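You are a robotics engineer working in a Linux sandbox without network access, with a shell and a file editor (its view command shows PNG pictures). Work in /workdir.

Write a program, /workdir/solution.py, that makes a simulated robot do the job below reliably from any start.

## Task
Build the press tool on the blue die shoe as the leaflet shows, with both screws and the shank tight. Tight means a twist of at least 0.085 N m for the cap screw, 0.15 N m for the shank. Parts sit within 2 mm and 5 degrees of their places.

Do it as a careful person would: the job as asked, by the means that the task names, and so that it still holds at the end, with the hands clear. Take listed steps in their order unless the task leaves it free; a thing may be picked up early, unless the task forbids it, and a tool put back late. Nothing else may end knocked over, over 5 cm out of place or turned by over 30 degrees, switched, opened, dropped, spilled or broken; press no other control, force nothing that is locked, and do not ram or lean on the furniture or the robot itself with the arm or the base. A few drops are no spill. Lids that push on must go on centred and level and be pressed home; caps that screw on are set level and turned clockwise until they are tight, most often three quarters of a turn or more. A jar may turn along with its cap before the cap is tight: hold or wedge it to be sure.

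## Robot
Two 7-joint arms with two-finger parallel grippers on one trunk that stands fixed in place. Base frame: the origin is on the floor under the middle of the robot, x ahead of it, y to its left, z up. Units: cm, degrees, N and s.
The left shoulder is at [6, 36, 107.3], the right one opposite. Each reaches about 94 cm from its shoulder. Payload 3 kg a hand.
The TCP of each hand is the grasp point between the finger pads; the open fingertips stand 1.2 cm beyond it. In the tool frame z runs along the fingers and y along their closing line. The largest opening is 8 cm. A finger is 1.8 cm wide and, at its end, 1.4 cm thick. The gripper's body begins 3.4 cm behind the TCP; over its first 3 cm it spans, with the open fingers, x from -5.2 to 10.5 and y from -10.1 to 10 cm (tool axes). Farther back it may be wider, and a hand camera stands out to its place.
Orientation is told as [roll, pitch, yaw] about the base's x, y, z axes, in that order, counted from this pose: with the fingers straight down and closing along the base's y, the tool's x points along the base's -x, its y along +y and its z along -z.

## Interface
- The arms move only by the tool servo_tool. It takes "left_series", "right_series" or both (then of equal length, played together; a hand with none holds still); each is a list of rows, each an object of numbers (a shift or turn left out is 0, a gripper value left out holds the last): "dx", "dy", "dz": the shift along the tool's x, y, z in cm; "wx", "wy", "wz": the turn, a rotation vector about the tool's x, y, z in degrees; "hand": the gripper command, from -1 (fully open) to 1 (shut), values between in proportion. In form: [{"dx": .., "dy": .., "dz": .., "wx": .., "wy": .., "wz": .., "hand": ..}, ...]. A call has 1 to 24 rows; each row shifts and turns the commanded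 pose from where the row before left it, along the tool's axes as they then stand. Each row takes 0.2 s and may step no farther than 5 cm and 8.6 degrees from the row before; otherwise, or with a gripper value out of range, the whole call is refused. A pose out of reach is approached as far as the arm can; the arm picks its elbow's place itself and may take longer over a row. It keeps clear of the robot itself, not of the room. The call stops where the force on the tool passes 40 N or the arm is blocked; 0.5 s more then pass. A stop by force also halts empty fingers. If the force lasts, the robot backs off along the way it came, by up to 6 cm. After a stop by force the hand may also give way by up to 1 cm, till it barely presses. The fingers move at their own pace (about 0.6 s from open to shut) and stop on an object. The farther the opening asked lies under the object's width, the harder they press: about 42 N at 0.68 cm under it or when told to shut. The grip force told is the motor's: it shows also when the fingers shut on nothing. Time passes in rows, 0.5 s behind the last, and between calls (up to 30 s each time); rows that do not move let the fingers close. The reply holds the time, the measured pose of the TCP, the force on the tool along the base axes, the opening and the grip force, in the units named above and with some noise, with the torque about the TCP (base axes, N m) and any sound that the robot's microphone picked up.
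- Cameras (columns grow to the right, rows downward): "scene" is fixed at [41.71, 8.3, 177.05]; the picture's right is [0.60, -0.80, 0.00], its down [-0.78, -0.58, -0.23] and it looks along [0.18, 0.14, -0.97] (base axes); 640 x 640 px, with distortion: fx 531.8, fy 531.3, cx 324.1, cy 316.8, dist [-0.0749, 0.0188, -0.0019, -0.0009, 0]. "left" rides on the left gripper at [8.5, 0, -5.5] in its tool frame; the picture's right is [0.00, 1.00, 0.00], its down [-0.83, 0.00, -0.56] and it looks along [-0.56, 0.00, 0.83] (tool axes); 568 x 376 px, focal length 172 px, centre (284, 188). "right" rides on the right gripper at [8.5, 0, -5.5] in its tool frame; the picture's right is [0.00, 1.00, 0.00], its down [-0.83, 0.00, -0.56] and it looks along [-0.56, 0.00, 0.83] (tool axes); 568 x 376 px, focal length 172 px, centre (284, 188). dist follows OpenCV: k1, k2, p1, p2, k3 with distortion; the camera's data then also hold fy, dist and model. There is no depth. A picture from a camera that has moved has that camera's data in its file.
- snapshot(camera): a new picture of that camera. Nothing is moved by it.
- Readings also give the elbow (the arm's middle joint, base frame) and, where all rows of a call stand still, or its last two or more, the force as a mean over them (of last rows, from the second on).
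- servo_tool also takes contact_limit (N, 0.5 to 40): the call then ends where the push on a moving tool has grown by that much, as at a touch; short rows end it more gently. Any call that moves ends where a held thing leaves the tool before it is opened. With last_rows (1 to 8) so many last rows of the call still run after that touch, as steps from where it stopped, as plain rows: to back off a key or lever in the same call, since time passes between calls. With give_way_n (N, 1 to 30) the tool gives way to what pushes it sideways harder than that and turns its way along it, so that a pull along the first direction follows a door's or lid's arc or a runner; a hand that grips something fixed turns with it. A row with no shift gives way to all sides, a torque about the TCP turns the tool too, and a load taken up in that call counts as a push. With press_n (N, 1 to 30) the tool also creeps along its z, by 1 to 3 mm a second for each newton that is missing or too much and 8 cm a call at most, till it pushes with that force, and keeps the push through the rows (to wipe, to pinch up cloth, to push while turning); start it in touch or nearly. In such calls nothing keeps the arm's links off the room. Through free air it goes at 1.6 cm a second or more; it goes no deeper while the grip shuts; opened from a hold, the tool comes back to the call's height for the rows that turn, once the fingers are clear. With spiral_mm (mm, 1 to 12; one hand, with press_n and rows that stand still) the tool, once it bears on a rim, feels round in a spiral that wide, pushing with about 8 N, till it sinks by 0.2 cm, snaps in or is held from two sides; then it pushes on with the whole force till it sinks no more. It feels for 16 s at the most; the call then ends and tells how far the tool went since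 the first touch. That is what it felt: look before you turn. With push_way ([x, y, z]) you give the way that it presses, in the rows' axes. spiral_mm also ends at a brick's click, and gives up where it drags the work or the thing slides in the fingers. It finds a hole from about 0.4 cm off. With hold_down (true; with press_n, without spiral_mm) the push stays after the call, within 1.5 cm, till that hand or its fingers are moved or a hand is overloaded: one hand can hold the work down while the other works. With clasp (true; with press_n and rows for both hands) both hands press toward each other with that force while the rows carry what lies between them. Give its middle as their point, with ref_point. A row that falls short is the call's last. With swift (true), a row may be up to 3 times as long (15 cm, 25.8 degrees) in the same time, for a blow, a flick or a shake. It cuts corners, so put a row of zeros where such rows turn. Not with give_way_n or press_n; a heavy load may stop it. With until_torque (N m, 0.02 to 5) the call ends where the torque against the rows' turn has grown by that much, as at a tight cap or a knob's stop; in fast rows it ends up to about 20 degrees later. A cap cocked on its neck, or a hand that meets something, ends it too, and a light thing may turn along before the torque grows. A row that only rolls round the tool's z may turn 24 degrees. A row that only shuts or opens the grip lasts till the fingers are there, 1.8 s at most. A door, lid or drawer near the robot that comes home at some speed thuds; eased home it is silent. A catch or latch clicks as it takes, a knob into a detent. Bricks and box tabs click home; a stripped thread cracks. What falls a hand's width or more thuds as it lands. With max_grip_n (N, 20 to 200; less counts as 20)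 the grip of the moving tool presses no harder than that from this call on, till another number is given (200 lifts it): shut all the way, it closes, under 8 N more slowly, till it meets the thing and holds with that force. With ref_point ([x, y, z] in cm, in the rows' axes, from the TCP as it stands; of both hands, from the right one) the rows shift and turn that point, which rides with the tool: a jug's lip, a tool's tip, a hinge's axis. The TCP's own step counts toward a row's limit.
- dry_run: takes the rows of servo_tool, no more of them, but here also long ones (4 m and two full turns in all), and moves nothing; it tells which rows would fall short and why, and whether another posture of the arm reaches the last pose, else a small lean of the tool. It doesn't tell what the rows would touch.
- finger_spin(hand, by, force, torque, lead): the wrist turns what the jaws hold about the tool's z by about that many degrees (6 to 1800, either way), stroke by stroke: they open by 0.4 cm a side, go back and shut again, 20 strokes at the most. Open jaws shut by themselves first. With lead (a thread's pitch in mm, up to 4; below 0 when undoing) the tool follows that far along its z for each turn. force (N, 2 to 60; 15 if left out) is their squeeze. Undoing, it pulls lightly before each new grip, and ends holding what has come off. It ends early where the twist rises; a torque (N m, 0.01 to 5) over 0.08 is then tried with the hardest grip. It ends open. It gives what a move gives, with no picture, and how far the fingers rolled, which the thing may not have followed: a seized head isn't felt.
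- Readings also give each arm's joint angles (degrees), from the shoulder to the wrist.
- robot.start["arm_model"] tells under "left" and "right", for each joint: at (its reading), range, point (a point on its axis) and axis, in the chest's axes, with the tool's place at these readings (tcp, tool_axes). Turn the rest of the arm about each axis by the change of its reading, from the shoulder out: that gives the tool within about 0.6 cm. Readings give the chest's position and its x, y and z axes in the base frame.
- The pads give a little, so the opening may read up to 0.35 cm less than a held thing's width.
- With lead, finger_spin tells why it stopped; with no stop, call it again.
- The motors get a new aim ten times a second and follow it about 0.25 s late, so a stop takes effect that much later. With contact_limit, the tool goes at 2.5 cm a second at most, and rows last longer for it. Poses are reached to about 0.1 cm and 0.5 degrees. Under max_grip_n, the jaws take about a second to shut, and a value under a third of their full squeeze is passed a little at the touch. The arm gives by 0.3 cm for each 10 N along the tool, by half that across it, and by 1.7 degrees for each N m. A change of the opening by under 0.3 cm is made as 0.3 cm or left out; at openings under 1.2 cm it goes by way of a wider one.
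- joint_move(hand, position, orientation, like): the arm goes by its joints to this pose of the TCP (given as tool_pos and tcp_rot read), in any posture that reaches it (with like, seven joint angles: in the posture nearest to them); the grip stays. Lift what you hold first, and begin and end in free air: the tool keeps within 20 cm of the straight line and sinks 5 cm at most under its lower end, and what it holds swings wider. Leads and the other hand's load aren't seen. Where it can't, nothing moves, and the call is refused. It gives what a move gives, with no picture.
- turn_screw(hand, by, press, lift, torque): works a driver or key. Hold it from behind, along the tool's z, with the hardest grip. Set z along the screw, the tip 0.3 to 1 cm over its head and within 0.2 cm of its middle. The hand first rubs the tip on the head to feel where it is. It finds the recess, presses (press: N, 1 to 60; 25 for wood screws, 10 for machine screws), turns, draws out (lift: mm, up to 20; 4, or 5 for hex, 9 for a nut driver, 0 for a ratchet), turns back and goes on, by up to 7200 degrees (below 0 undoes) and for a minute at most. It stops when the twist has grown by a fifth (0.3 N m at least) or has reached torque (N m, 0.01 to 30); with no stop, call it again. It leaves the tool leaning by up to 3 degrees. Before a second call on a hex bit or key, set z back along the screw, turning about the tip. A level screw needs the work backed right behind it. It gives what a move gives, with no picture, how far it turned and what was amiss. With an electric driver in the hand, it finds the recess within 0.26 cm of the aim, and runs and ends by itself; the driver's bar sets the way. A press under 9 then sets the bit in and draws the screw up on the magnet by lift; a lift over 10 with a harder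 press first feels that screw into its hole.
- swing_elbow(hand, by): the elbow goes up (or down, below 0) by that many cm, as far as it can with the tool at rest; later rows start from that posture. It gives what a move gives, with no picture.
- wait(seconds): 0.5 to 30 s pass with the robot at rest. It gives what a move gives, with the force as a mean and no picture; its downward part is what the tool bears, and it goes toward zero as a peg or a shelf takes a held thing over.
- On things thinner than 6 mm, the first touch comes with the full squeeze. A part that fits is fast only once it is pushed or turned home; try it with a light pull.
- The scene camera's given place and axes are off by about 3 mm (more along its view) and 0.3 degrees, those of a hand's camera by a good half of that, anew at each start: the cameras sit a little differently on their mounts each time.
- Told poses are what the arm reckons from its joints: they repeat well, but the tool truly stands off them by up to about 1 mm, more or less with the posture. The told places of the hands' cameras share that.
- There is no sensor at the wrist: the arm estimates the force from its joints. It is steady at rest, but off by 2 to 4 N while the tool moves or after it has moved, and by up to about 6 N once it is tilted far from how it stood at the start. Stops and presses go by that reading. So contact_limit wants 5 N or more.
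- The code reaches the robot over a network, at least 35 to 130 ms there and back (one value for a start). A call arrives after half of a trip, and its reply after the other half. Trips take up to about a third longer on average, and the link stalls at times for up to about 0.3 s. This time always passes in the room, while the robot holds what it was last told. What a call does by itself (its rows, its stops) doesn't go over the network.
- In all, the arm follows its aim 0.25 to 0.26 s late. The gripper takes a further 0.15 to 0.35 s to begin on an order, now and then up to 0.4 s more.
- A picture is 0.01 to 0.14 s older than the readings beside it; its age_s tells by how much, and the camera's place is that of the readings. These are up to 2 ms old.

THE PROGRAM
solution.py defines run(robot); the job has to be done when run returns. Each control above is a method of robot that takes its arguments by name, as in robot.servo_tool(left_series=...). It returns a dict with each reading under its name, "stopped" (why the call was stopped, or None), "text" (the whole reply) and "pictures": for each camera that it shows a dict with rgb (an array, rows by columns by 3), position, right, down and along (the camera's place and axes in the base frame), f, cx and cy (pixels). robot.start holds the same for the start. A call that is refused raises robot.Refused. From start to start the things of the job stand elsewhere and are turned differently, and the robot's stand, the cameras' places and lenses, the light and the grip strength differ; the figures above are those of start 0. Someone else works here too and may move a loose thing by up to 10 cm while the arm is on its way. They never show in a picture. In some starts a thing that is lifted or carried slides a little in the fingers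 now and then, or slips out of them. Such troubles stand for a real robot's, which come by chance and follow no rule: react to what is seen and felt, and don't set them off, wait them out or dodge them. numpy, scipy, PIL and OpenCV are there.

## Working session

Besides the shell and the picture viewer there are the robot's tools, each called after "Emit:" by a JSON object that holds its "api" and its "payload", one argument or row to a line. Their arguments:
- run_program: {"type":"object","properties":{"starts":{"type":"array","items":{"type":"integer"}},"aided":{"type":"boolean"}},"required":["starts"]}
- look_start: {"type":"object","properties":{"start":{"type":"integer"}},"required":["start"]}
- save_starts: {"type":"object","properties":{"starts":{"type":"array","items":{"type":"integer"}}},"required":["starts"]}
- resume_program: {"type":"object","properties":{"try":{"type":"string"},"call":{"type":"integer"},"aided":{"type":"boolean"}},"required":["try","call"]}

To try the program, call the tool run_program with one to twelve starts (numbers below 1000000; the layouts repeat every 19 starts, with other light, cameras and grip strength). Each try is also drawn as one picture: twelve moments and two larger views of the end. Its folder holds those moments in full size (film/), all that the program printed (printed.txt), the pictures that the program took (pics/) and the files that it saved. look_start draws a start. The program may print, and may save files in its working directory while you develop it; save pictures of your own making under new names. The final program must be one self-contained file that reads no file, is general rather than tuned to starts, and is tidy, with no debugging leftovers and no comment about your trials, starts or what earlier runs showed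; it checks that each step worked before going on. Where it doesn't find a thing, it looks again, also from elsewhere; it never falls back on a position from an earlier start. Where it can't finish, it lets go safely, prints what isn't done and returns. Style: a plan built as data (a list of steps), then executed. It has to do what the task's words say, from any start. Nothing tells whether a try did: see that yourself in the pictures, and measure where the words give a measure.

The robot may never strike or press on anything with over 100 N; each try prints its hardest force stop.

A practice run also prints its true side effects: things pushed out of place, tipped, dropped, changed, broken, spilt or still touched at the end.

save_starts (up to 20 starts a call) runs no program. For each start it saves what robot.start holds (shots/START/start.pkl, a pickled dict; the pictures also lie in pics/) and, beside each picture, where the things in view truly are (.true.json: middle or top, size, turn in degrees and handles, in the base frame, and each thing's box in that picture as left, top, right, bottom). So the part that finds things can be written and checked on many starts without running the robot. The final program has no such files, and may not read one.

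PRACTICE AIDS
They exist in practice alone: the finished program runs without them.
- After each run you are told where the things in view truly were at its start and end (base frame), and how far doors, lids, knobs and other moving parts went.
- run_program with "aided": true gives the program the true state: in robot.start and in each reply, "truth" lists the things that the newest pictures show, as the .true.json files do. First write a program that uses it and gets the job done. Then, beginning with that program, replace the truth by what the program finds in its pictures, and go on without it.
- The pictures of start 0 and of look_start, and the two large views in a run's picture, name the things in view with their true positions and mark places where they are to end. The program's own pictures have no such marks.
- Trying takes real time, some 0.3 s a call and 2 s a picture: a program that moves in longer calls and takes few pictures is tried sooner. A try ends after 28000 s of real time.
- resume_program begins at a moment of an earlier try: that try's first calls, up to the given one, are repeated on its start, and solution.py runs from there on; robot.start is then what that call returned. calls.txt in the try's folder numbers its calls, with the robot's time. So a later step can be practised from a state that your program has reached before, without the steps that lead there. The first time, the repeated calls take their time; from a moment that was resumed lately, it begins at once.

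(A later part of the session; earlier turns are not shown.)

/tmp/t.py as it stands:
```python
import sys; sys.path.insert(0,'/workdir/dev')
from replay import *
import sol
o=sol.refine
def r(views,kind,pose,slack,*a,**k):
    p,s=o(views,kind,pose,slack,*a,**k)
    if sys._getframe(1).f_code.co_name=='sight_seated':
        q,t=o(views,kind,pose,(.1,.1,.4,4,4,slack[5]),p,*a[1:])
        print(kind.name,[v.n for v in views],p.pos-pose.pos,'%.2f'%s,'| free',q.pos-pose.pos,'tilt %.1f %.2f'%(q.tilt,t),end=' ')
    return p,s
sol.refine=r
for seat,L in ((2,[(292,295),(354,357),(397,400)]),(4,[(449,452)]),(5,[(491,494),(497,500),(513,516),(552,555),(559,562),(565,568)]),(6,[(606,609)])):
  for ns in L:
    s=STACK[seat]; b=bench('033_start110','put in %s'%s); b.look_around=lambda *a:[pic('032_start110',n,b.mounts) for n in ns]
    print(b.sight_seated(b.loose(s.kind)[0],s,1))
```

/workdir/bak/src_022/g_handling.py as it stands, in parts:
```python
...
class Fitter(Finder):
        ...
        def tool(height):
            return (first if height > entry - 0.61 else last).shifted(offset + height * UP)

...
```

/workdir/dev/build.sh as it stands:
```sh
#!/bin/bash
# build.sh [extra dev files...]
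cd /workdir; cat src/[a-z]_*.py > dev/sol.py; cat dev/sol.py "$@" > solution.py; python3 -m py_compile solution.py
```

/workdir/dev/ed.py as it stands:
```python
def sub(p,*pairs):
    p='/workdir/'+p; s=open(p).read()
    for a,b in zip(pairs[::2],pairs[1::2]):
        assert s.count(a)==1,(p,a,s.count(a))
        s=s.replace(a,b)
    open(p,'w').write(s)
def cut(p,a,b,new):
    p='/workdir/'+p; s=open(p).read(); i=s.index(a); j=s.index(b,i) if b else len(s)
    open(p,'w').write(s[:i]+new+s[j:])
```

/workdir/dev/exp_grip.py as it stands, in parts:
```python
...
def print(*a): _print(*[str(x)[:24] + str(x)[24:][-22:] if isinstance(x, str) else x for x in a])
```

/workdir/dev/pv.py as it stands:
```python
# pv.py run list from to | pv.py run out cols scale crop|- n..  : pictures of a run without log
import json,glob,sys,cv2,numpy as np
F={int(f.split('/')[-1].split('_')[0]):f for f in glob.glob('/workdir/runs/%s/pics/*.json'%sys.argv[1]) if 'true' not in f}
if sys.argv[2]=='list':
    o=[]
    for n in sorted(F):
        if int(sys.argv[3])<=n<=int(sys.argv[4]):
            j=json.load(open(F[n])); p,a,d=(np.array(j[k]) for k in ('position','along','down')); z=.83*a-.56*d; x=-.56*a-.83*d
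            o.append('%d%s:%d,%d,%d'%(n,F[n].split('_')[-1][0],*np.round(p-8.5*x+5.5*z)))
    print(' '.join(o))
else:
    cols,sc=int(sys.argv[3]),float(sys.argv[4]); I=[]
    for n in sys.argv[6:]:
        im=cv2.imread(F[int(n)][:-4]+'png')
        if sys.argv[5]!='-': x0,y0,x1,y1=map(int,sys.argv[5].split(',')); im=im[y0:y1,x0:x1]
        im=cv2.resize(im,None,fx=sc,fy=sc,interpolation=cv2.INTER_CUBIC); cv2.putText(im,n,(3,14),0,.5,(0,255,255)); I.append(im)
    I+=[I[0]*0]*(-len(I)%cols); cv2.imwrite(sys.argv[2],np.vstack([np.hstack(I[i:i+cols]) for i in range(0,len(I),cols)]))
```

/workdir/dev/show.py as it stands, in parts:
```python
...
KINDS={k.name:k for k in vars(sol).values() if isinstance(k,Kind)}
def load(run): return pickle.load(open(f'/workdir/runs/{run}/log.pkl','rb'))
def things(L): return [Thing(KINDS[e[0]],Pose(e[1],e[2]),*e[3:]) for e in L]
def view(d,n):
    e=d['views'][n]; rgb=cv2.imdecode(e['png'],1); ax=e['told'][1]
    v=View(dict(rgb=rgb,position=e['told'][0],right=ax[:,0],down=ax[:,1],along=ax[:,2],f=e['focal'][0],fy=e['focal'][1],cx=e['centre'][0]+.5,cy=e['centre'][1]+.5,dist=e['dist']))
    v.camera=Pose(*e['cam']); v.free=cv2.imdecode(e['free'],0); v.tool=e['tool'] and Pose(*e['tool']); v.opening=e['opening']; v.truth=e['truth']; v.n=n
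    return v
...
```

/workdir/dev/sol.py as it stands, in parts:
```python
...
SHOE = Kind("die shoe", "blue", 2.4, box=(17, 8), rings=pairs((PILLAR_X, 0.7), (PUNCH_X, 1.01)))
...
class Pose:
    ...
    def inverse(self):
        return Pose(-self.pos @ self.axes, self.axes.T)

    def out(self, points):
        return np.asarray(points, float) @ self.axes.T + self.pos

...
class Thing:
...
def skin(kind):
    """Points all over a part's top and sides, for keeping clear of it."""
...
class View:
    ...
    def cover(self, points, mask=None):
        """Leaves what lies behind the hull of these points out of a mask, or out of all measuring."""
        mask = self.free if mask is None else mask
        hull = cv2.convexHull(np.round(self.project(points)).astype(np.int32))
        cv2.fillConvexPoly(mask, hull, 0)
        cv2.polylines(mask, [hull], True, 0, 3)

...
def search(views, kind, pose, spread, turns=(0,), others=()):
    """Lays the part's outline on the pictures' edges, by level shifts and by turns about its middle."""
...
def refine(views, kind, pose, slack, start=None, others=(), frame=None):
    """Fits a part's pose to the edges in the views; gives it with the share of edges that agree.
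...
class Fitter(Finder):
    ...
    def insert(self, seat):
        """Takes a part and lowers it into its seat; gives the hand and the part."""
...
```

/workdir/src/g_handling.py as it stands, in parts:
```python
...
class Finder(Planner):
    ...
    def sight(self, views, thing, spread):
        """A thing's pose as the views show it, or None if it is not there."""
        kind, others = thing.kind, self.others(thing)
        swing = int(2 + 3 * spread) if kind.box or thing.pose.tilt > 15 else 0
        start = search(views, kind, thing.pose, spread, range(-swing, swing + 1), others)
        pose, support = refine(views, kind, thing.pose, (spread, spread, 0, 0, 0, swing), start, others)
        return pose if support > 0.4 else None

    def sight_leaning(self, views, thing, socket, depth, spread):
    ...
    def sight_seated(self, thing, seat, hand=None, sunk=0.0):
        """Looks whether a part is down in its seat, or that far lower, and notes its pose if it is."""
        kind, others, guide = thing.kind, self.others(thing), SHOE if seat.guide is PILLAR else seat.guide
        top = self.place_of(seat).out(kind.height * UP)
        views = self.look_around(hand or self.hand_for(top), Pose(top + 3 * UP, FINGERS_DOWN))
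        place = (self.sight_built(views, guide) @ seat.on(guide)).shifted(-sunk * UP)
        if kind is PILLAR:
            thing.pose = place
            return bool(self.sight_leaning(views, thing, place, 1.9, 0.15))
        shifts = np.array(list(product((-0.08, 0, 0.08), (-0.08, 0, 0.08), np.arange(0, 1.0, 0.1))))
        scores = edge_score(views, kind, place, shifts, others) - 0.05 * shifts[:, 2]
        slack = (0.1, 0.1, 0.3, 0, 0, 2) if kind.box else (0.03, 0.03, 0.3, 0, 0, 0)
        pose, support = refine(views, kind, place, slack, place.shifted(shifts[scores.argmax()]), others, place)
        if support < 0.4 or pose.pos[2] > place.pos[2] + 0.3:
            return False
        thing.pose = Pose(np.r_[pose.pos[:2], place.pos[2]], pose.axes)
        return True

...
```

```bash
cd /workdir; python3 dev/show.py 033_start118 /tmp/a.png 2 3 144,90,424,280 907 910 829 033_start119:$(grep "sight_built clamp bridge" runs/033_start119/log.txt | tail -1 | cut -d' ' -f1); for r in runs/0{28,31,33}*; do awk '/STEP square up/{f=1} f&&/sight_built clamp/{for(i=1;i<=NF;i++) if($i=="sup") printf "%s ",$(i+1)} END{printf "| "}' $r/log.txt; done
```

```text
0.89 0.85 | 0.93 0.91 | 0.92 0.92 | 0.92 0.92 | 0.56 0.58 | 0.95 0.91 0.91 | 0.88 0.88 | 0.89 0.89 | 0.91 0.91 | | 0.91 0.85 | | 0.92 0.89 | | 0.55 0.58 0.59 0.56 0.59 0.51 0.58 0.54 | | 0.89 0.90 | 0.93 0.94 0.92 | 0.87 0.80 | 0.89 0.87 | 0.89 0.89 | 0.79 0.73 0.72 | 0.53 0.43 0.52 0.52 0.53 0.48 0.48 | 0.60 0.48 | 
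```

View /tmp/a.png

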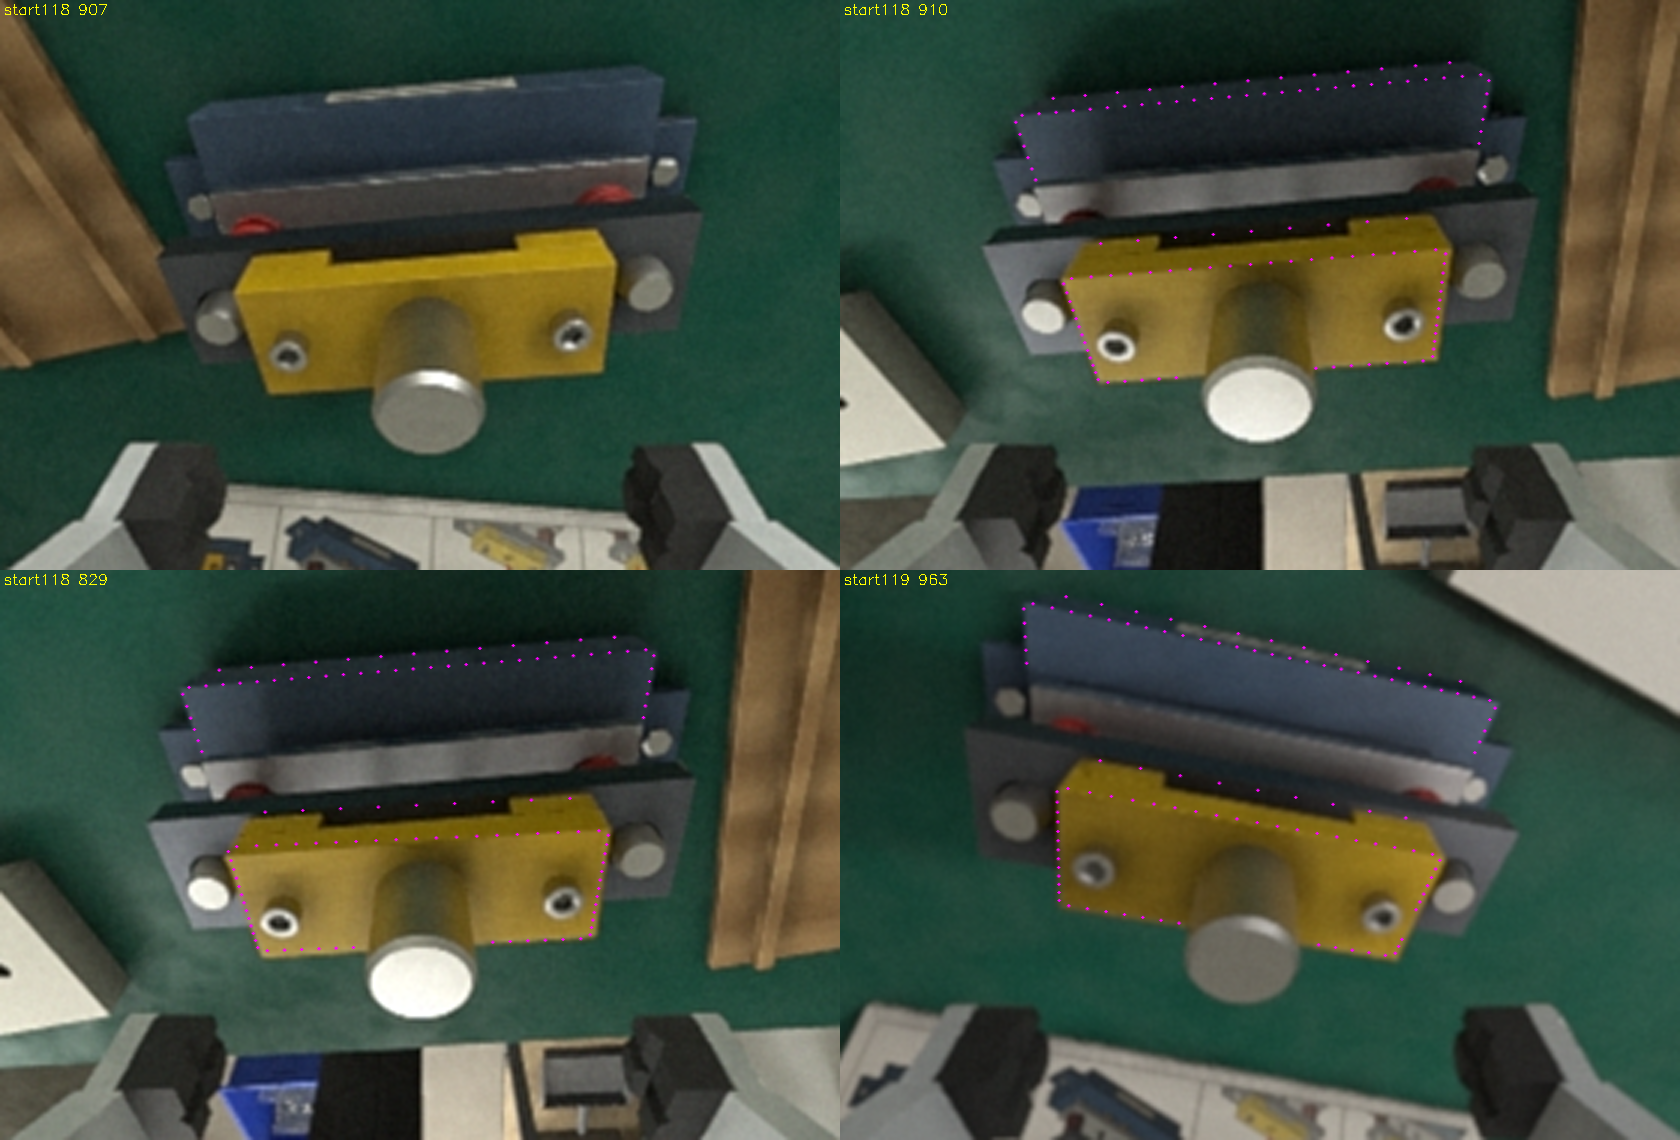

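```bash
cd /workdir; cat > dev/t_z.py <<'EOF'
import os; os.environ['OMP_NUM_THREADS']=os.environ['OPENBLAS_NUM_THREADS']='1'
import sys,glob,collections; sys.path.insert(0,'/workdir/dev')
from show import *
from multiprocessing import Pool
cv2.setNumThreads(1); np.set_printoptions(precision=3,suppress=True,linewidth=200)
def job(r):
    d=load(r); out=[]
    for f in d['fits']:
        if f['who'].startswith('sight<') and len(f['n'])==2:
            V=[view(d,n) for n in f['n']]; k=KINDS[f['kind']]; O=things(f['others']); prior=Pose(*f['prior']); p0=Pose(*f['pose']); sl=np.array(f['slack'],float)
            for g in d['fits']:
                if g['n']==f['n'] and g['who'].startswith('check_load'):
                    held=V[-1].tool.inverse()@Pose(*g['pose'])
                    for v in V: v.cover(v.tool.out(held.out(skin(KINDS[g['kind']]))))
            sw=int(sl[5]); st=search(V,k,prior,sl[0],range(-sw,sw+1),O)
            a=refine(V,k,prior,sl,st,O); sl[2]=.15; b=refine(V,k,prior,sl,st,O)
            T=[t for t in V[-1].truth if t['name'].endswith(k.name)]; mid=lambda p:Thing(k,p).middle
            t=min((np.array(t['centre']) for t in T),key=lambda c:np.linalg.norm(c-mid(p0)),default=None)
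            if k is SHOE: t=np.round(p0.pos)
            if t is not None and np.linalg.norm((t-mid(p0))[:2])<.6: out.append((k.name+' '+f['who'][12:],r,f['n'][-1],a[1],b[1],(mid(a[0])-t)[:2],(mid(b[0])-t)[:2],b[0].pos[2]-a[0].pos[2]))
    return out
if __name__=='__main__':
    R=sum(Pool(2).map(job,[os.path.basename(r) for r in sorted(glob.glob('/workdir/runs/03[13]_*')+glob.glob('/workdir/runs/029_*'))],1),[]); pickle.dump(R,open('/tmp/z.pkl','wb'))
    D=collections.defaultdict(list)
    for r in R: D[r[0]].append(r)
    for k,v in sorted(D.items()):
        n=lambda i:np.array([np.linalg.norm(x[i]) for x in v]); dd=np.array([np.linalg.norm(x[5]-x[6]) for x in v])
        print('%-22s %3d sup q5 %.2f>%.2f err rms %.3f>%.3f q95 %.3f>%.3f change q50,95,max %s dz q95 %.2f'%(k,len(v),np.percentile(n(3),5),np.percentile(n(4),5),np.sqrt((n(5)**2).mean()),np.sqrt((n(6)**2).mean()),np.percentile(n(5),95),np.percentile(n(6),95),np.percentile(dd,[50,95,100]),np.percentile(n(7),95)))
EOF
time python3 dev/t_z.py
```

```text
cap screw               38 sup q5 0.70>0.64 err rms 0.063>0.071 q95 0.090>0.110 change q50,95,max [0.014 0.044 0.049] dz q95 0.16
cap screw loose         43 sup q5 0.66>0.71 err rms 0.102>0.100 q95 0.140>0.150 change q50,95,max [0.004 0.04  0.083] dz q95 0.08
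clamp bridge built     292 sup q5 0.54>0.84 err rms 0.076>0.073 q95 0.134>0.127 change q50,95,max [0.018 0.085 0.179] dz q95 0.15
clamp bridge loose      29 sup q5 0.62>0.71 err rms 0.068>0.062 q95 0.106>0.103 change q50,95,max [0.015 0.029 0.038] dz q95 0.13
die bush loose          62 sup q5 0.70>0.72 err rms 0.071>0.070 q95 0.116>0.116 change q50,95,max [0.007 0.038 0.112] dz q95 0.08
die shoe built         461 sup q5 0.68>0.68 err rms 0.065>0.066 q95 0.137>0.140 change q50,95,max [0.004 0.019 0.162] dz q95 0.08
die spring loose        55 sup q5 0.64>0.68 err rms 0.101>0.094 q95 0.189>0.158 change q50,95,max [0.01  0.071 0.199] dz q95 0.17
driver stand loose      46 sup q5 0.91>0.90 err rms 0.062>0.062 q95 0.116>0.115 change q50,95,max [0.002 0.02  0.05 ] dz q95 0.10
guide pillar loose      52 sup q5 0.76>0.76 err rms 0.075>0.079 q95 0.159>0.166 change q50,95,max [0.016 0.051 0.067] dz q95 0.09
hex driver loose         7 sup q5 0.62>0.65 err rms 0.077>0.092 q95 0.124>0.134 change q50,95,max [0.049 0.091 0.091] dz q95 0.24
punch loose             45 sup q5 0.86>0.87 err rms 0.063>0.059 q95 0.115>0.108 change q50,95,max [0.013 0.041 0.044] dz q95 0.08
punch plate built      179 sup q5 0.67>0.85 err rms 0.081>0.070 q95 0.146>0.134 change q50,95,max [0.026 0.066 0.106] dz q95 0.10
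punch plate loose       29 sup q5 0.68>0.83 err rms 0.069>0.060 q95 0.118>0.105 change q50,95,max [0.017 0.053 0.073] dz q95 0.10
shank loose             20 sup q5 0.76>0.75 err rms 0.068>0.067 q95 0.102>0.103 change q50,95,max [0.004 0.022 0.024] dz q95 0.08
stripper plate loose    30 sup q5 0.82>0.82 err rms 0.052>0.050 q95 0.081>0.080 change q50,95,max [0.004 0.023 0.031] dz q95 0.04
tool block loose       147 sup q5 0.81>0.90 err rms 0.086>0.082 q95 0.149>0.147 change q50,95,max [0.012 0.046 0.085] dz q95 0.10
real	0m59.010s
user	1m52.926s
sys	0m1.605s
```

```bash
cd /workdir; cat > /tmp/e4.py <<'EOF'
import sys; sys.path.insert(0,'/workdir/dev')
from ed import sub
G='src/g_handling.py'
sub(G,'''        pose, support = refine(views, kind, thing.pose, (spread, spread, 0, 0, 0, swing), start, others)
        return pose if support > 0.4 else None
''','''        rise = min(spread / 2, 0.15) * (len(views) > 1)
        pose, support = refine(views, kind, thing.pose, (spread, spread, rise, 0, 0, swing), start, others)
        return Pose(np.r_[pose.pos[:2], thing.pose.pos[2]], pose.axes) if support > 0.4 else None
''','''        if support < 0.4 or pose.pos[2] > place.pos[2] + 0.3:''','''        if support < (0.62 if kind.stands else 0.4) or pose.pos[2] > place.pos[2] + 0.34:''')
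EOF
python3 /tmp/e4.py; dev/build.sh; python3 /tmp/t.py; python3 dev/pv.py 032_start115 list 110 300
```

```text
die bush [292, 295] [-0.01 -0.01 -0.1 ] 0.45 | free [-0.05 -0.01 -0.2 ] tilt 3.6 0.42 False
die bush [354, 357] [0.   0.   0.07] 0.42 | free [0.04 0.03 0.15] tilt 2.7 0.50 False
die bush [397, 400] [ 0.   -0.01 -0.12] 0.47 | free [ 0.01 -0.09 -0.18] tilt 4.9 0.76 False
stripper plate [449, 452] [-0.06 -0.04  0.13] 0.42 | free [-0.05 -0.    0.12] tilt 3.6 0.60 False
die spring [491, 494] [-0.   -0.06  0.91] 0.58 | free [-0.03 -0.06  1.01] tilt 3.0 0.89 False
die spring [497, 500] [-0.   -0.05  0.89] 0.66 | free [-0.02 -0.05  1.  ] tilt 2.6 0.88 False
die spring [513, 516] [ 0.   -0.06  0.91] 0.66 | free [-0.02 -0.05  1.  ] tilt 3.0 0.89 False
die spring [552, 555] [ 0.   -0.   -0.05] 0.48 | free [ 0.02  0.05 -0.14] tilt 2.4 0.62 False
die spring [559, 562] [ 0.   -0.01 -0.05] 0.51 | free [-0.02 -0.04 -0.2 ] tilt 2.3 0.47 False
die spring [565, 568] [ 0.   -0.04  0.23] 0.34 | free [ 0.01 -0.11  0.17] tilt 3.4 0.74 False
die spring [606, 609] [-0.   -0.05 -0.22] 0.74 | free [ 0.03 -0.05 -0.24] tilt 1.7 0.87 True
111l:62,30,87 115l:62,30,86 123l:61,-9,86 127l:61,-9,86 141l:61,-9,87 144l:61,-9,87 149l:62,40,84 152l:62,40,79 156l:62,40,79 159l:62,40,78 167l:61,-1,88 170l:61,-1,88 179l:61,-2,86 183l:61,-2,86 187l:61,-2,89 190l:61,-2,89 193l:61,-2,89 197l:61,-1,86 200l:61,-2,86 203l:61,-1,86 206l:61,-4,86 210l:61,-5,86 213l:61,-5,86 217l:61,-1,86 220l:61,-2,86 224l:61,-2,87 228l:61,-1,101 231l:61,-2,101 234l:61,-2,101 242r:81,-8,85 246r:81,-8,85 249r:81,-8,85 254r:85,-27,83 260r:61,-1,86 263r:61,-1,86 267r:61,-1,89 270r:61,-1,89 274r:61,-1,89 277r:61,-2,86 280r:61,-2,86 283r:61,-2,86 287r:61,-1,101 291r:61,-1,101 294r:61,-1,101 297r:61,-2,86 300r:61,-1,86
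```

```bash
cd /workdir && ls && wc -l src/*.py && python3 dev/pv.py 032_start115 list 225 270
```

```text
__pycache__
bak
dev
pics
runs
shots
solution.py
src
start0
    51 src/a_head.py
   227 src/b_parts.py
   316 src/c_vision.py
   185 src/d_locate.py
   252 src/e_arm.py
   378 src/f_bench.py
   441 src/g_handling.py
   146 src/h_screws.py
    44 src/i_plan.py
  2040 total
228l:61,-1,101 231l:61,-2,101 234l:61,-2,101 242r:81,-8,85 246r:81,-8,85 249r:81,-8,85 254r:85,-27,83 260r:61,-1,86 263r:61,-1,86 267r:61,-1,89 270r:61,-1,89
```

```bash
cd /workdir && cat src/a_head.py src/b_parts.py src/e_arm.py
```

```text
"""Builds the press tool on the blue die shoe. Lengths are in cm, angles in degrees."""
import re
from contextlib import suppress
from copy import copy
from dataclasses import dataclass, field
from itertools import chain, product

import cv2
import numpy as np
from scipy.optimize import least_squares
from scipy.spatial import KDTree
from scipy.spatial.transform import Rotation

UP = np.array([0.0, 0.0, 1.0])
FINGERS_DOWN = np.diag([-1.0, 1.0, -1.0])
TABLE = 74.0
PLATE_REST = TABLE + 1.4


class Trouble(Exception):
    """A step did not go as it should."""


def unit(v):
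    v = np.asarray(v, float)
    return v / np.maximum(np.linalg.norm(v, axis=-1, keepdims=True), 1e-9)


def wrap(angle, period=360.0):
    return (angle + period / 2) % period - period / 2


def turn(vector):
    return cv2.Rodrigues(np.radians(np.asarray(vector, float)))[0]


def turn_of(matrix):
    return Rotation.from_matrix(matrix).as_rotvec(degrees=True)


def heading(yaw):
    return np.array([np.cos(np.radians(yaw)), np.sin(np.radians(yaw)), 0.0])


def bearing(v):
    return float(np.degrees(np.arctan2(v[1], v[0])))


def tool_axes(yaw, lean=0.0):
    """Fingers down, turned by yaw; a lean over 0 tips the hand toward its camera's side."""
    return turn([0, 0, yaw]) @ turn([0, -lean, 0]) @ FINGERS_DOWN


# ----------------------------------------------------------------------------------------------------------- the parts

@dataclass(frozen=True)
class Kind:
    """A shape with its origin in the middle of its foot: a box, or a stack of cylinders."""
    name: str
    colour: str
    height: float
    box: tuple = ()      # length, width
    drums: tuple = ()    # (from z, to z, radius) each
    rings: tuple = ()    # (x, radius) of each circle that shows on the top face
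    grip: float = 0.0    # height of the TCP over the foot when it is carried
    step: int = 10       # the turn after which it can be taken or set down alike

    @property
    def width(self):
        return self.box[1] if self.box else 2 * self.drums[-1][2]

    @property
    def turns(self):
        return range(0, 360, 180 if self.box else self.step)

    @property
    def reversible(self):
        return len(self.drums) == 1

    @property
    def stands(self):
        """Whether it stands safely on the bare bench."""
        return len(self.drums) < 2 and self.height < 2 * self.width


def pairs(*rings):
    return tuple((side * x, radius) for x, radius in rings for side in (-1, 1))


PILLAR_X, PUNCH_X, SCREW_X = 6.2, 1.5, 3.7
SHOE = Kind("die shoe", "blue", 2.4, box=(17, 8), rings=pairs((PILLAR_X, 0.7), (PUNCH_X, 1.01)))
LUG = Kind("shoe's lug", "blue", 0.9, box=(2.2, 4))
BOLT = Kind("shoe's bolt", "grey", 0.55, drums=((0, 0.55, 0.58),))
BLOCK = Kind("tool block", "white", 2.6, box=(19, 9))
STAND = Kind("driver stand", "white", 4.0, box=(6, 6), rings=((0, 0.42),))
DRIVER = Kind("hex driver", "orange", 12.6, drums=((0, 7, 0.25), (7, 12.1, 1.43)), rings=((0, 1.07),),
              grip=10.4, step=45)
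PILLAR = Kind("guide pillar", "grey", 9.0, drums=((0, 9, 0.7),), rings=((0, 0.55),), grip=7.4)
BUSH = Kind("die bush", "brass", 2.2, drums=((0, 2.2, 1.0),), rings=((0, 0.36),), grip=2.35)
SPRING = Kind("die spring", "red", 3.0, drums=((0, 3, 1.13),), rings=((0, 0.8),), grip=2.5)
PUNCH = Kind("punch", "grey", 5.5, drums=((0, 4.7, 0.3), (4.7, 5.5, 0.6)), grip=5.75)
SCREW = Kind("cap screw", "grey", 3.1, drums=((0, 2.5, 0.3), (2.5, 3.1, 0.5)), rings=((0, 0.28),), grip=3.4)
SHANK = Kind("shank", "grey", 3.9, drums=((0, 0.9, 0.5), (0.9, 3.9, 1.25)), rings=((0, 1.1),), grip=3.2)
STRIPPER = Kind("stripper plate", "grey", 0.8, box=(15.2, 4), grip=0.8,
                rings=pairs((PILLAR_X, 0.78), (PUNCH_X, 0.38)))
PUNCH_PLATE = Kind("punch plate", "grey", 1.2, box=(15.2, 4), grip=0.9,
                   rings=pairs((PILLAR_X, 0.78), (PUNCH_X, 0.38), (SCREW_X, 0.34)))
BRIDGE = Kind("clamp bridge", "yellow", 1.8, box=(9.6, 3.6), grip=1.7,
              rings=pairs((SCREW_X, 0.36)) + ((0, 0.53),))
SHOE_FIXINGS = [(kind, (side * 9.6, 0, z)) for kind, z in ((LUG, 0), (BOLT, LUG.height)) for side in (-1, 1)]
BLOCK_PLACES = [(PILLAR, (-7.5, 2.4, 0.8)), (PILLAR, (-7.5, -2.4, 0.8)),
                (PUNCH, (-3, 2.4, 0.55)), (PUNCH, (-3, -2.4, 0.55)),
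                (SCREW, (1, 2.4, 1.2)), (SCREW, (1, -2.4, 1.2)), (SHANK, (6, 0, 1.7))]


@dataclass(eq=False)
class Pose:
    pos: np.ndarray
    axes: np.ndarray = field(default_factory=lambda: np.eye(3))

    def __matmul__(self, other):
        return Pose(self.out(other.pos), self.axes @ other.axes)

    def inverse(self):
        return Pose(-self.pos @ self.axes, self.axes.T)

    def out(self, points):
        return np.asarray(points, float) @ self.axes.T + self.pos

    def into(self, points):
        return (np.asarray(points, float) - self.pos) @ self.axes

    def shifted(self, by):
        return Pose(self.pos + by, self.axes)

    @property
    def yaw(self):
        return bearing(self.axes[:, 0])

    @property
    def tilt(self):
        return float(np.degrees(np.arccos(np.clip(self.axes[2, 2], -1, 1))))


def upright(x, y, z, yaw=0.0):
    return Pose(np.array([x, y, z], float), turn([0, 0, yaw]))


DRIVER_IN_STAND = upright(0, 0, 0.55, 22.5)


@dataclass(eq=False)
class Thing:
    kind: Kind
    pose: Pose
    built: bool = False
    holder: "Thing" = None
    doubt: float = 0.0      # how far it may have gone from pose
    handled: bool = False   # once the fingers have been at it, it may lie in any way

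    @property
    def middle(self):
        return self.pose.out(self.kind.height / 2 * UP)

    @property
    def top(self):
        return self.pose.out(skin(self.kind))[:, 2].max()

    @property
    def ways_up(self):
        """Its pose, and the same end over end where both ends are alike."""
        return [self.pose] + [self.pose @ Pose(self.kind.height * UP, turn([0, 180, 0]))] * self.kind.reversible

    def contains(self, points):
        local = self.pose.into(points)
        if self.kind.box:
            return (np.abs(local - self.kind.height / 2 * UP) < np.array([*self.kind.box, self.kind.height]) / 2).all(1)
        return np.any([(local[:, 2] > low) & (local[:, 2] < high) & (np.hypot(*local[:, :2].T) < radius)
                       for low, high, radius in self.kind.drums], 0)

    def hides(self, points, eye, margin=0.15):
        """Which of the points lie in or behind it, as seen from eye."""
        near = self.pose.into(points)
        rays = self.pose.into(eye) - near + 1e-9

        def between(axis, low, high):
            return np.sort(np.clip((np.array([[low], [high]]) - near[:, axis]) / rays[:, axis], 0, 1), 0)

        if self.kind.box:
            spans = [between(axis, -size / 2 - margin, size / 2 + margin) for axis, size in enumerate(self.kind.box)]
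            enter, leave = np.stack(spans + [between(2, 0, self.kind.height)], 1)
            return enter.max(0) < leave.min(0)
        hidden = np.zeros(len(near), bool)
        nearest = -(near[:, :2] * rays[:, :2]).sum(1) / (rays[:, :2] ** 2).sum(1)
        for low, high, radius in self.kind.drums:
            enter, leave = between(2, low, high)
            passes = near + np.clip(nearest, enter, leave)[:, None] * rays
            hidden |= (enter < leave) & (np.hypot(*passes[:, :2].T) < radius + margin)
        return hidden


def arc(centre, radius, count, start=0.0, span=2 * np.pi):
    angle = start + span * (np.arange(count) + 0.5) / count
    cos, sin = np.cos(angle), np.sin(angle)
    return np.asarray(centre) + radius * np.c_[cos, sin, 0 * cos], np.c_[-sin, cos, 0 * cos]


def line(a, b, count):
    a, b = np.asarray(a, float), np.asarray(b, float)
    return a + (b - a) * (np.arange(count)[:, None] + 0.5) / count, np.tile(unit(b - a), (count, 1))


def joined(pieces):
    return np.vstack([piece[0] for piece in pieces]), np.vstack([piece[1] for piece in pieces])


def outline(kind, eye):
    """Points and tangents of the edges that show from eye, all in the part's frame."""
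    top = kind.height
    pieces = [arc((x, 0, top), radius, 12) for x, radius in kind.rings if eye[2] > top]
    if kind.box:
        corners = np.array([[-1, -1], [1, -1], [1, 1], [-1, 1]]) * kind.box / 2
        for a, b in zip(corners, np.roll(corners, -1, 0)):
            count = int(10 + np.linalg.norm(b - a))
            pieces.append(line((*a, top), (*b, top), count))
            if (eye[:2] - a) @ unit(a + b) > 0.1 * abs(eye[2]):
                pieces.append(line((*a, 0), (*b, 0), count // 2))
        return joined(pieces)
    toward, far = np.arctan2(eye[1], eye[0]), max(np.hypot(*eye[:2]), 1e-6)
    for low, high, radius in kind.drums:
        half = np.arccos(min(radius / far, 1.0))
        for angle in (toward - half, toward + half) if half else ():
            x, y = radius * np.cos(angle), radius * np.sin(angle)
            pieces.append(line((x, y, low + 0.1), (x, y, high - 0.1), int(3 + 2.5 * (high - low))))
        for z, faces_eye in [(low + 0.08, eye[2] < low)] + [(top - 0.08, eye[2] > top)] * (high == top):
            if faces_eye:
                pieces.append(arc((0, 0, z), radius, 14, toward + half, 2 * (np.pi - half)))
            elif half:
                pieces.append(arc((0, 0, z), radius, 8, toward - half, 2 * half))
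    points, tangents = joined(pieces)
    shows = ~Thing(kind, upright(0, 0, 0)).hides(points, eye, -0.05)
    return points[shows], tangents[shows]


def core(kind):
    """Points spread through the inside of a part."""
    if kind.box:
        return np.array([(x * kind.box[0], y * kind.box[1], kind.height / 2)
                         for x in (-0.45, -0.17, 0.17, 0.45) for y in (-0.33, 0.33)])
    low = kind.drums[-1][0] if kind is DRIVER else 0
    return np.linspace(low + 0.3, kind.height - 0.3, 6)[:, None] * UP


def skin(kind):
    """Points all over a part's top and sides, for keeping clear of it."""
    if kind.box:
        axes = [np.linspace(-size / 2, size / 2, int(size) + 2) for size in kind.box]
        return np.stack(np.meshgrid(*axes, [0, kind.height]), -1).reshape(-1, 3)
    return np.vstack([arc((0, 0, z), radius, 10)[0] for low, high, radius in kind.drums
                      for z in np.linspace(low, high, int(high - low) + 2)])


def skins(things):
    return np.vstack([np.zeros((0, 3))] + [thing.pose.out(skin(thing.kind)) for thing in things])


def resting(kind, spot, yaw, tilt=0.0):
    """The pose of a part whose middle is over the spot and whose lowest point is level with it."""
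    axes = turn([0, 0, yaw]) @ turn([0, tilt, 0])
    lowest = 0 if kind.box else min(z * axes[2, 2] - radius * abs(axes[2, 0])
                                    for low, high, radius in kind.drums for z in (low, high))
    return Pose(np.r_[spot[:2] - kind.height / 2 * axes[:2, 2], spot[2] - lowest], axes)


def lying_tilt(kind):
    """How far from upright a round part comes to lie: on its head and its tip, or on a long drum."""
    (_, _, thin), (low, high, thick) = kind.drums[0], kind.drums[-1]
    return 90 - (np.degrees(np.arctan2(thick - thin, low)) if high - low < 1 else 0)


# -------------------------------------------------------------------------------------------------------------- moving

# The hand without its fingers, as (lowest corner, highest corner) in the tool frame.
HAND_BOXES = [((-2.0, -10.2, -6), (2.0, 10.2, -3.4)), ((-3.2, -10.4, -10.5), (3.2, 10.4, -6)),
              ((-5.25, -1.7, -8.5), (-2.9, 1.7, -4.4)), ((7.0, -1.3, -8), (10.6, 1.3, -4.7)),
              ((2, -0.6, -10), (7, 0.6, -7))]
WIDEST = 8.0
NOTCH = 6      # the turn between two readings of the torque
INWARD = 25    # the first joint's reading less the third's, with the upper arm pointing at the work


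def hand_clearance(tool, opening, points, forearm):
    """How near the fingers, and the rest of the hand and arm, come to the points and the bench."""
    def gap(boxes, near):
        low, high = np.array(boxes).transpose(1, 0, 2)[:, :, None]
        local = tool.into(near)
        return np.linalg.norm(np.maximum(np.maximum(low - local, local - high), 0), axis=2).min(initial=9.0)

    def lowest(boxes):
        return tool.pos[2] + (np.array(boxes) * tool.axes[2]).min(1).sum(1).min()

    fingers = finger_boxes(opening)
    balls = [(tool.out([0, 0, -12]), 5.0), (tool.out([0, 0, -17]), 6.0), *zip(forearm, (7.0, 6.0))]
    return gap(fingers, points[points[:, 2] > lowest(fingers) - 0.05]) * (lowest(fingers) > TABLE), min(
        gap(HAND_BOXES, points), lowest(HAND_BOXES) - TABLE,
        *[np.linalg.norm(points - middle, axis=1).min(initial=middle[2] - TABLE) - radius for middle, radius in balls])


class Hand:
    """One arm with its gripper and camera."""

    def __init__(self, robot, side):
        self.robot, self.side = robot, side
        self.sign = 1 if side == "left" else -1
        self.reply = robot.start
        model = robot.start["arm_model"][side]
        joints = np.array(model["point"], float)
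        self.shoulder = joints[1] + robot.start["chest position"]
        self.arm_length = np.linalg.norm(joints[3] - joints[1]) + np.linalg.norm(joints[4] - joints[3])
        to_tool, last_axis = np.array(model["tcp"]) - joints[5], np.array(model["axis"][6])
        self.wrist_back = abs(to_tool @ last_axis)
        self.wrist_aside = np.linalg.norm(np.cross(to_tool, last_axis))
        self.aim = self.pose
        self.camera_in_tool = self.pose.inverse() @ View(robot.start["pictures"][side]).told
        self.mount = np.zeros(6)

    def read(self, name):
        return np.array(self.reply[f"{self.side}_{name}"], float)

    @property
    def pose(self):
        turned = Rotation.from_euler("xyz", self.read("tcp_rot"), degrees=True).as_matrix()
        return Pose(self.read("tool_pos"), turned @ FINGERS_DOWN)

    @property
    def opening(self):
        return float(self.read("grip_width"))

    def wrist(self, tool):
        """Where the wrist is when it lies as near to the shoulder as it can."""
        toward = unit(tool.into(self.shoulder) * [1, 1, 0])
        return tool.out(self.wrist_aside * toward - self.wrist_back * UP)

    def forearm(self, tool):
        """Where the forearm ends: at the wrist, and in the bracket on its inner side."""
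        wrist = self.wrist(tool)
        return wrist, wrist - 7 * self.sign * unit(np.cross(UP, wrist - self.shoulder))

    def spare_reach(self, tool):
        return self.arm_length - np.linalg.norm(self.wrist(tool) - self.shoulder)

    def within_reach(self, tool, spare=0.8):
        """The pose, drawn level toward the shoulder as far as the arm needs it."""
        for _ in range(3):
            tool = tool.shifted(max(spare - self.spare_reach(tool), 0) * unit((self.shoulder - tool.pos) * [1, 1, 0]))
        return tool

    def easy_yaw(self, point):
        """The yaw at which the last joint is in the middle of its range."""
        return bearing(point - self.shoulder) - 55 * self.sign

    def yaw_of(self, tool):
        easy = self.easy_yaw(tool.pos)
        return easy + wrap(bearing(tool.axes[:, 1]) - 90 - easy)

    def wound(self, tool):
        """How far the last joint is from the middle of its range."""
        return self.yaw_of(tool) - self.easy_yaw(tool.pos)

    @property
    def skewed(self):
        """Whether the shoulder has wandered so far that the elbow may swing out."""
        angles = self.read("joint angles")
        return abs(angles[0] - angles[2] - INWARD) > 20

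    def unskew(self):
        """Brings the shoulder back, with the tool at rest in free air."""
        like, facing = self.read("joint angles"), -self.sign * bearing(self.pose.pos - self.shoulder)
        like[1] *= np.cos(np.radians(like[2]))
        like[[0, 2, 4]] = (facing + INWARD) / 2, (facing - INWARD) / 2, 0
        self.reply = self.robot.joint_move(hand=self.side, position=self.read("tool_pos").tolist(),
                                           orientation=self.read("tcp_rot").tolist(), like=like.tolist())
        self.aim = self.pose
        self.check_arrival()

    def way(self, start, end, step, swing=8.0):
        """Poses along a straight line, turning the way that the last joint allows."""
        yaws = self.yaw_of(start), self.yaw_of(end)
        first, last = turn([0, 0, -yaws[0]]) @ start.axes, turn([0, 0, -yaws[1]]) @ end.axes
        tip = turn_of(first.T @ last)
        count = int(np.ceil(max(np.linalg.norm(end.pos - start.pos) / step,
                                (abs(yaws[1] - yaws[0]) + np.linalg.norm(tip)) / swing, 1)))
        return [Pose(start.pos + t * (end.pos - start.pos),
                     turn([0, 0, yaws[0] + t * (yaws[1] - yaws[0])]) @ first @ turn(t * tip))
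                for t in np.arange(1, count + 1) / count]

    def series(self, poses, opening=None):
        """The rows that lead from the aim through the poses."""
        changes = [a.inverse() @ b for a, b in zip([self.aim] + poses, poses)]
        grip = {} if opening is None else {"hand": float(np.clip(1 - 2 * opening / WIDEST, -1, 1))}
        return {f"{self.side}_series": [
            dict(zip(("dx", "dy", "dz", "wx", "wy", "wz"), np.round([*change.pos, *turn_of(change.axes)], 5).tolist()),
                 **grip) for change in changes]}

    def follow(self, poses, opening=None, **options):
        """Plays the poses as rows; gives the reason of a stop, if any."""
        for begin in range(0, len(poses), 24):
            self.reply = self.robot.servo_tool(**self.series(poses[begin:begin + 24], opening), **options)
            self.aim = self.pose if self.reply["stopped"] else poses[begin:begin + 24][-1]
            if self.reply["stopped"]:
                return self.reply["stopped"]
        return None

    def glide(self, poses, opening=None):
        """Follows poses that lie in free air."""
        self.follow(poses + poses[-1:], opening)
        self.check_arrival()

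    def check_arrival(self):
        stopped = self.reply["stopped"]
        if stopped or np.linalg.norm(self.pose.pos - self.aim.pos) > 1.2:
            self.aim = self.pose
            raise Trouble(f"the {self.side} arm did not get there: {(stopped or 'it fell short').split(';')[0]}")

    def reaches(self, goals):
        """Whether the arm would get to the last goal by way of the others, coming to each from above."""
        poses = [self.aim]
        for goal in goals:
            poses += [self.within_reach(pose, 2) for pose in self.way(poses[-1], goal.shifted(10 * UP), 99, 55)]
            poses.append(goal)
        verdict = self.robot.dry_run(**self.series(poses[1:]))["text"]
        return not re.search(rf"short: row [\d, ]*\b{len(poses) - 1}\b", verdict)

    def move(self, *goals, step=4.0, opening=None, point=(0, 0, 0)):
        """Goes through free air, and learns by how much the arm misses its aim at that tool point."""
        poses = [self.aim]
        for goal in goals:
            poses += poses[1:][-1:] + [self.within_reach(pose, 0.2) for pose in self.way(poses[-1], goal, step)]
        poses[-1:] = self.way(poses[-2], poses[-1], 1.5, 4.0)
        self.glide(poses[1:], opening)
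        axes = self.aim.axes @ turn(0.25 * turn_of(self.aim.axes.T @ self.pose.axes))
        self.aim = Pose(0.6 * self.aim.out(point) + 0.4 * self.pose.out(point) - axes @ point, axes)

    def settle(self, goal):
        """Creeps level till the readings agree with the goal."""
        for _ in range(6):
            miss, twist = (goal.pos - self.pose.pos) * [1, 1, 0], turn_of(goal.axes @ self.pose.axes.T) * UP
            if np.linalg.norm(miss) < 0.03 and abs(twist[2]) < 0.35:
                break
            self.follow([Pose(self.aim.pos + 0.8 * miss, turn(0.8 * twist) @ self.aim.axes)])

    def back_off(self, by, step=0.7):
        """Draws back from where it has pressed or turned, and takes its aim from where it comes to rest."""
        self.follow(self.way(self.aim, self.aim.shifted(by), step))
        self.aim = self.pose

    def feel(self, *goals, limit=7.0, step=0.3):
        """Goes slowly by the goals till the push has grown by limit; tells whether it touched."""
        legs = zip((self.aim,) + goals, goals)
        return bool(self.follow([pose for leg in legs for pose in self.way(*leg, step)], contact_limit=limit))

    def roll(self, start, angle, rate=22.0):
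        """Poses from start that only turn about the tool's z."""
        count = int(np.ceil(abs(angle) / rate))
        return [start @ upright(0, 0, 0, angle * k / count) for k in range(count + 1)]

    def twist(self, pivot, angle):
        """Turns clockwise about the vertical through pivot; gives the torque that resists."""
        self.follow([upright(*pivot, -angle) @ upright(*pivot).inverse() @ self.aim])
        return self.read("ft_torque")[2]

    def idle_torque(self, pivot):
        """What the torque reads while nothing resists."""
        return np.mean([self.twist(pivot, way * NOTCH) for way in (-1, -1, 1, 1) * 2])

    def wind(self, pivot, notches, torque, count):
        """Turns notch by notch till the mean of count readings is over the torque; tells whether it came to that."""
        readings = []
        for _ in range(notches):
            readings.append(self.twist(pivot, NOTCH))
            if len(readings) >= count and np.mean(readings[-count:]) > torque:
                return True
        return False

    def fingers(self, opening):
        """Opens or shuts the fingers, from a little higher up where they rub."""
        for _ in range(3):
            if not self.follow([self.aim] * 2, opening):
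                return
            self.back_off(0.2 * UP)

    def look(self):
        self.reply = self.robot.wait(seconds=0.5)
        return View(self.robot.snapshot(camera=self.side)["pictures"][self.side], self)

    def calibrate(self, views, shoe):
        """Finds how the camera sits on the hand from the shoe and the fingers; gives the shoe's pose."""
        def shoe_at(x, number):
            return Pose(shoe.pos + x[6:9] + x[10:].reshape(-1, 3)[number], turn([0, 0, x[9]]) @ shoe.axes)

        def misses(x):
            parts = [0.6 * x / slack]
            for number, points, on_shoe, pixels, across, weight in found:
                view = views[number]
                view.remount(x[:6])
                seen = view.project((shoe_at(x, number) if on_shoe else view.tool).out(points))
                parts.append(((seen - pixels) * across).sum(1) * weight)
            return np.concatenate(parts)

        shoe = Pose(np.r_[shoe.pos[:2], TABLE], shoe.axes)
        shoes = [refine([view], SHOE, shoe, (1, 1, 0.3, 0, 0, 3), search([view], SHOE, shoe, 1.3, range(-3, 4)))[0]
                 for view in views]
        slack = np.array([0.18, 0.18, 0.22] + [0.15] * 3 + [1, 1, 0.06, 2] + [0.03] * 3 * len(views))
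        x = np.r_[self.mount, np.zeros(len(slack) - 6)]
        for finger_reach in (0, 0, 3, 2, 1.5):
            found = []
            for number, (view, pose) in enumerate(zip(views, shoes)):
                view.remount(x[:6])
                points, tangents = seen_outline(view, SHOE, pose)
                found.append((number, pose.into(points), True, *view.edges(points, tangents, 2)))
                if finger_reach:
                    points, tangents = finger_outline(view.opening)
                    found.append((number, points, False, *view.edges(
                        view.tool.out(points), tangents @ view.tool.axes.T, finger_reach, masked=False)))
            x = least_squares(misses, x, loss="soft_l1", f_scale=0.3, max_nfev=10).x
            shoes = [shoe_at(x, number) for number in range(len(views))]
        if np.mean(np.abs(misses(x)) < 0.7) < 0.8:
            raise Trouble(f"the pictures of the {self.side} camera do not agree")
        self.mount = x[:6]
        return Pose(np.r_[shoes[0].pos[:2], TABLE], shoes[0].axes)
```

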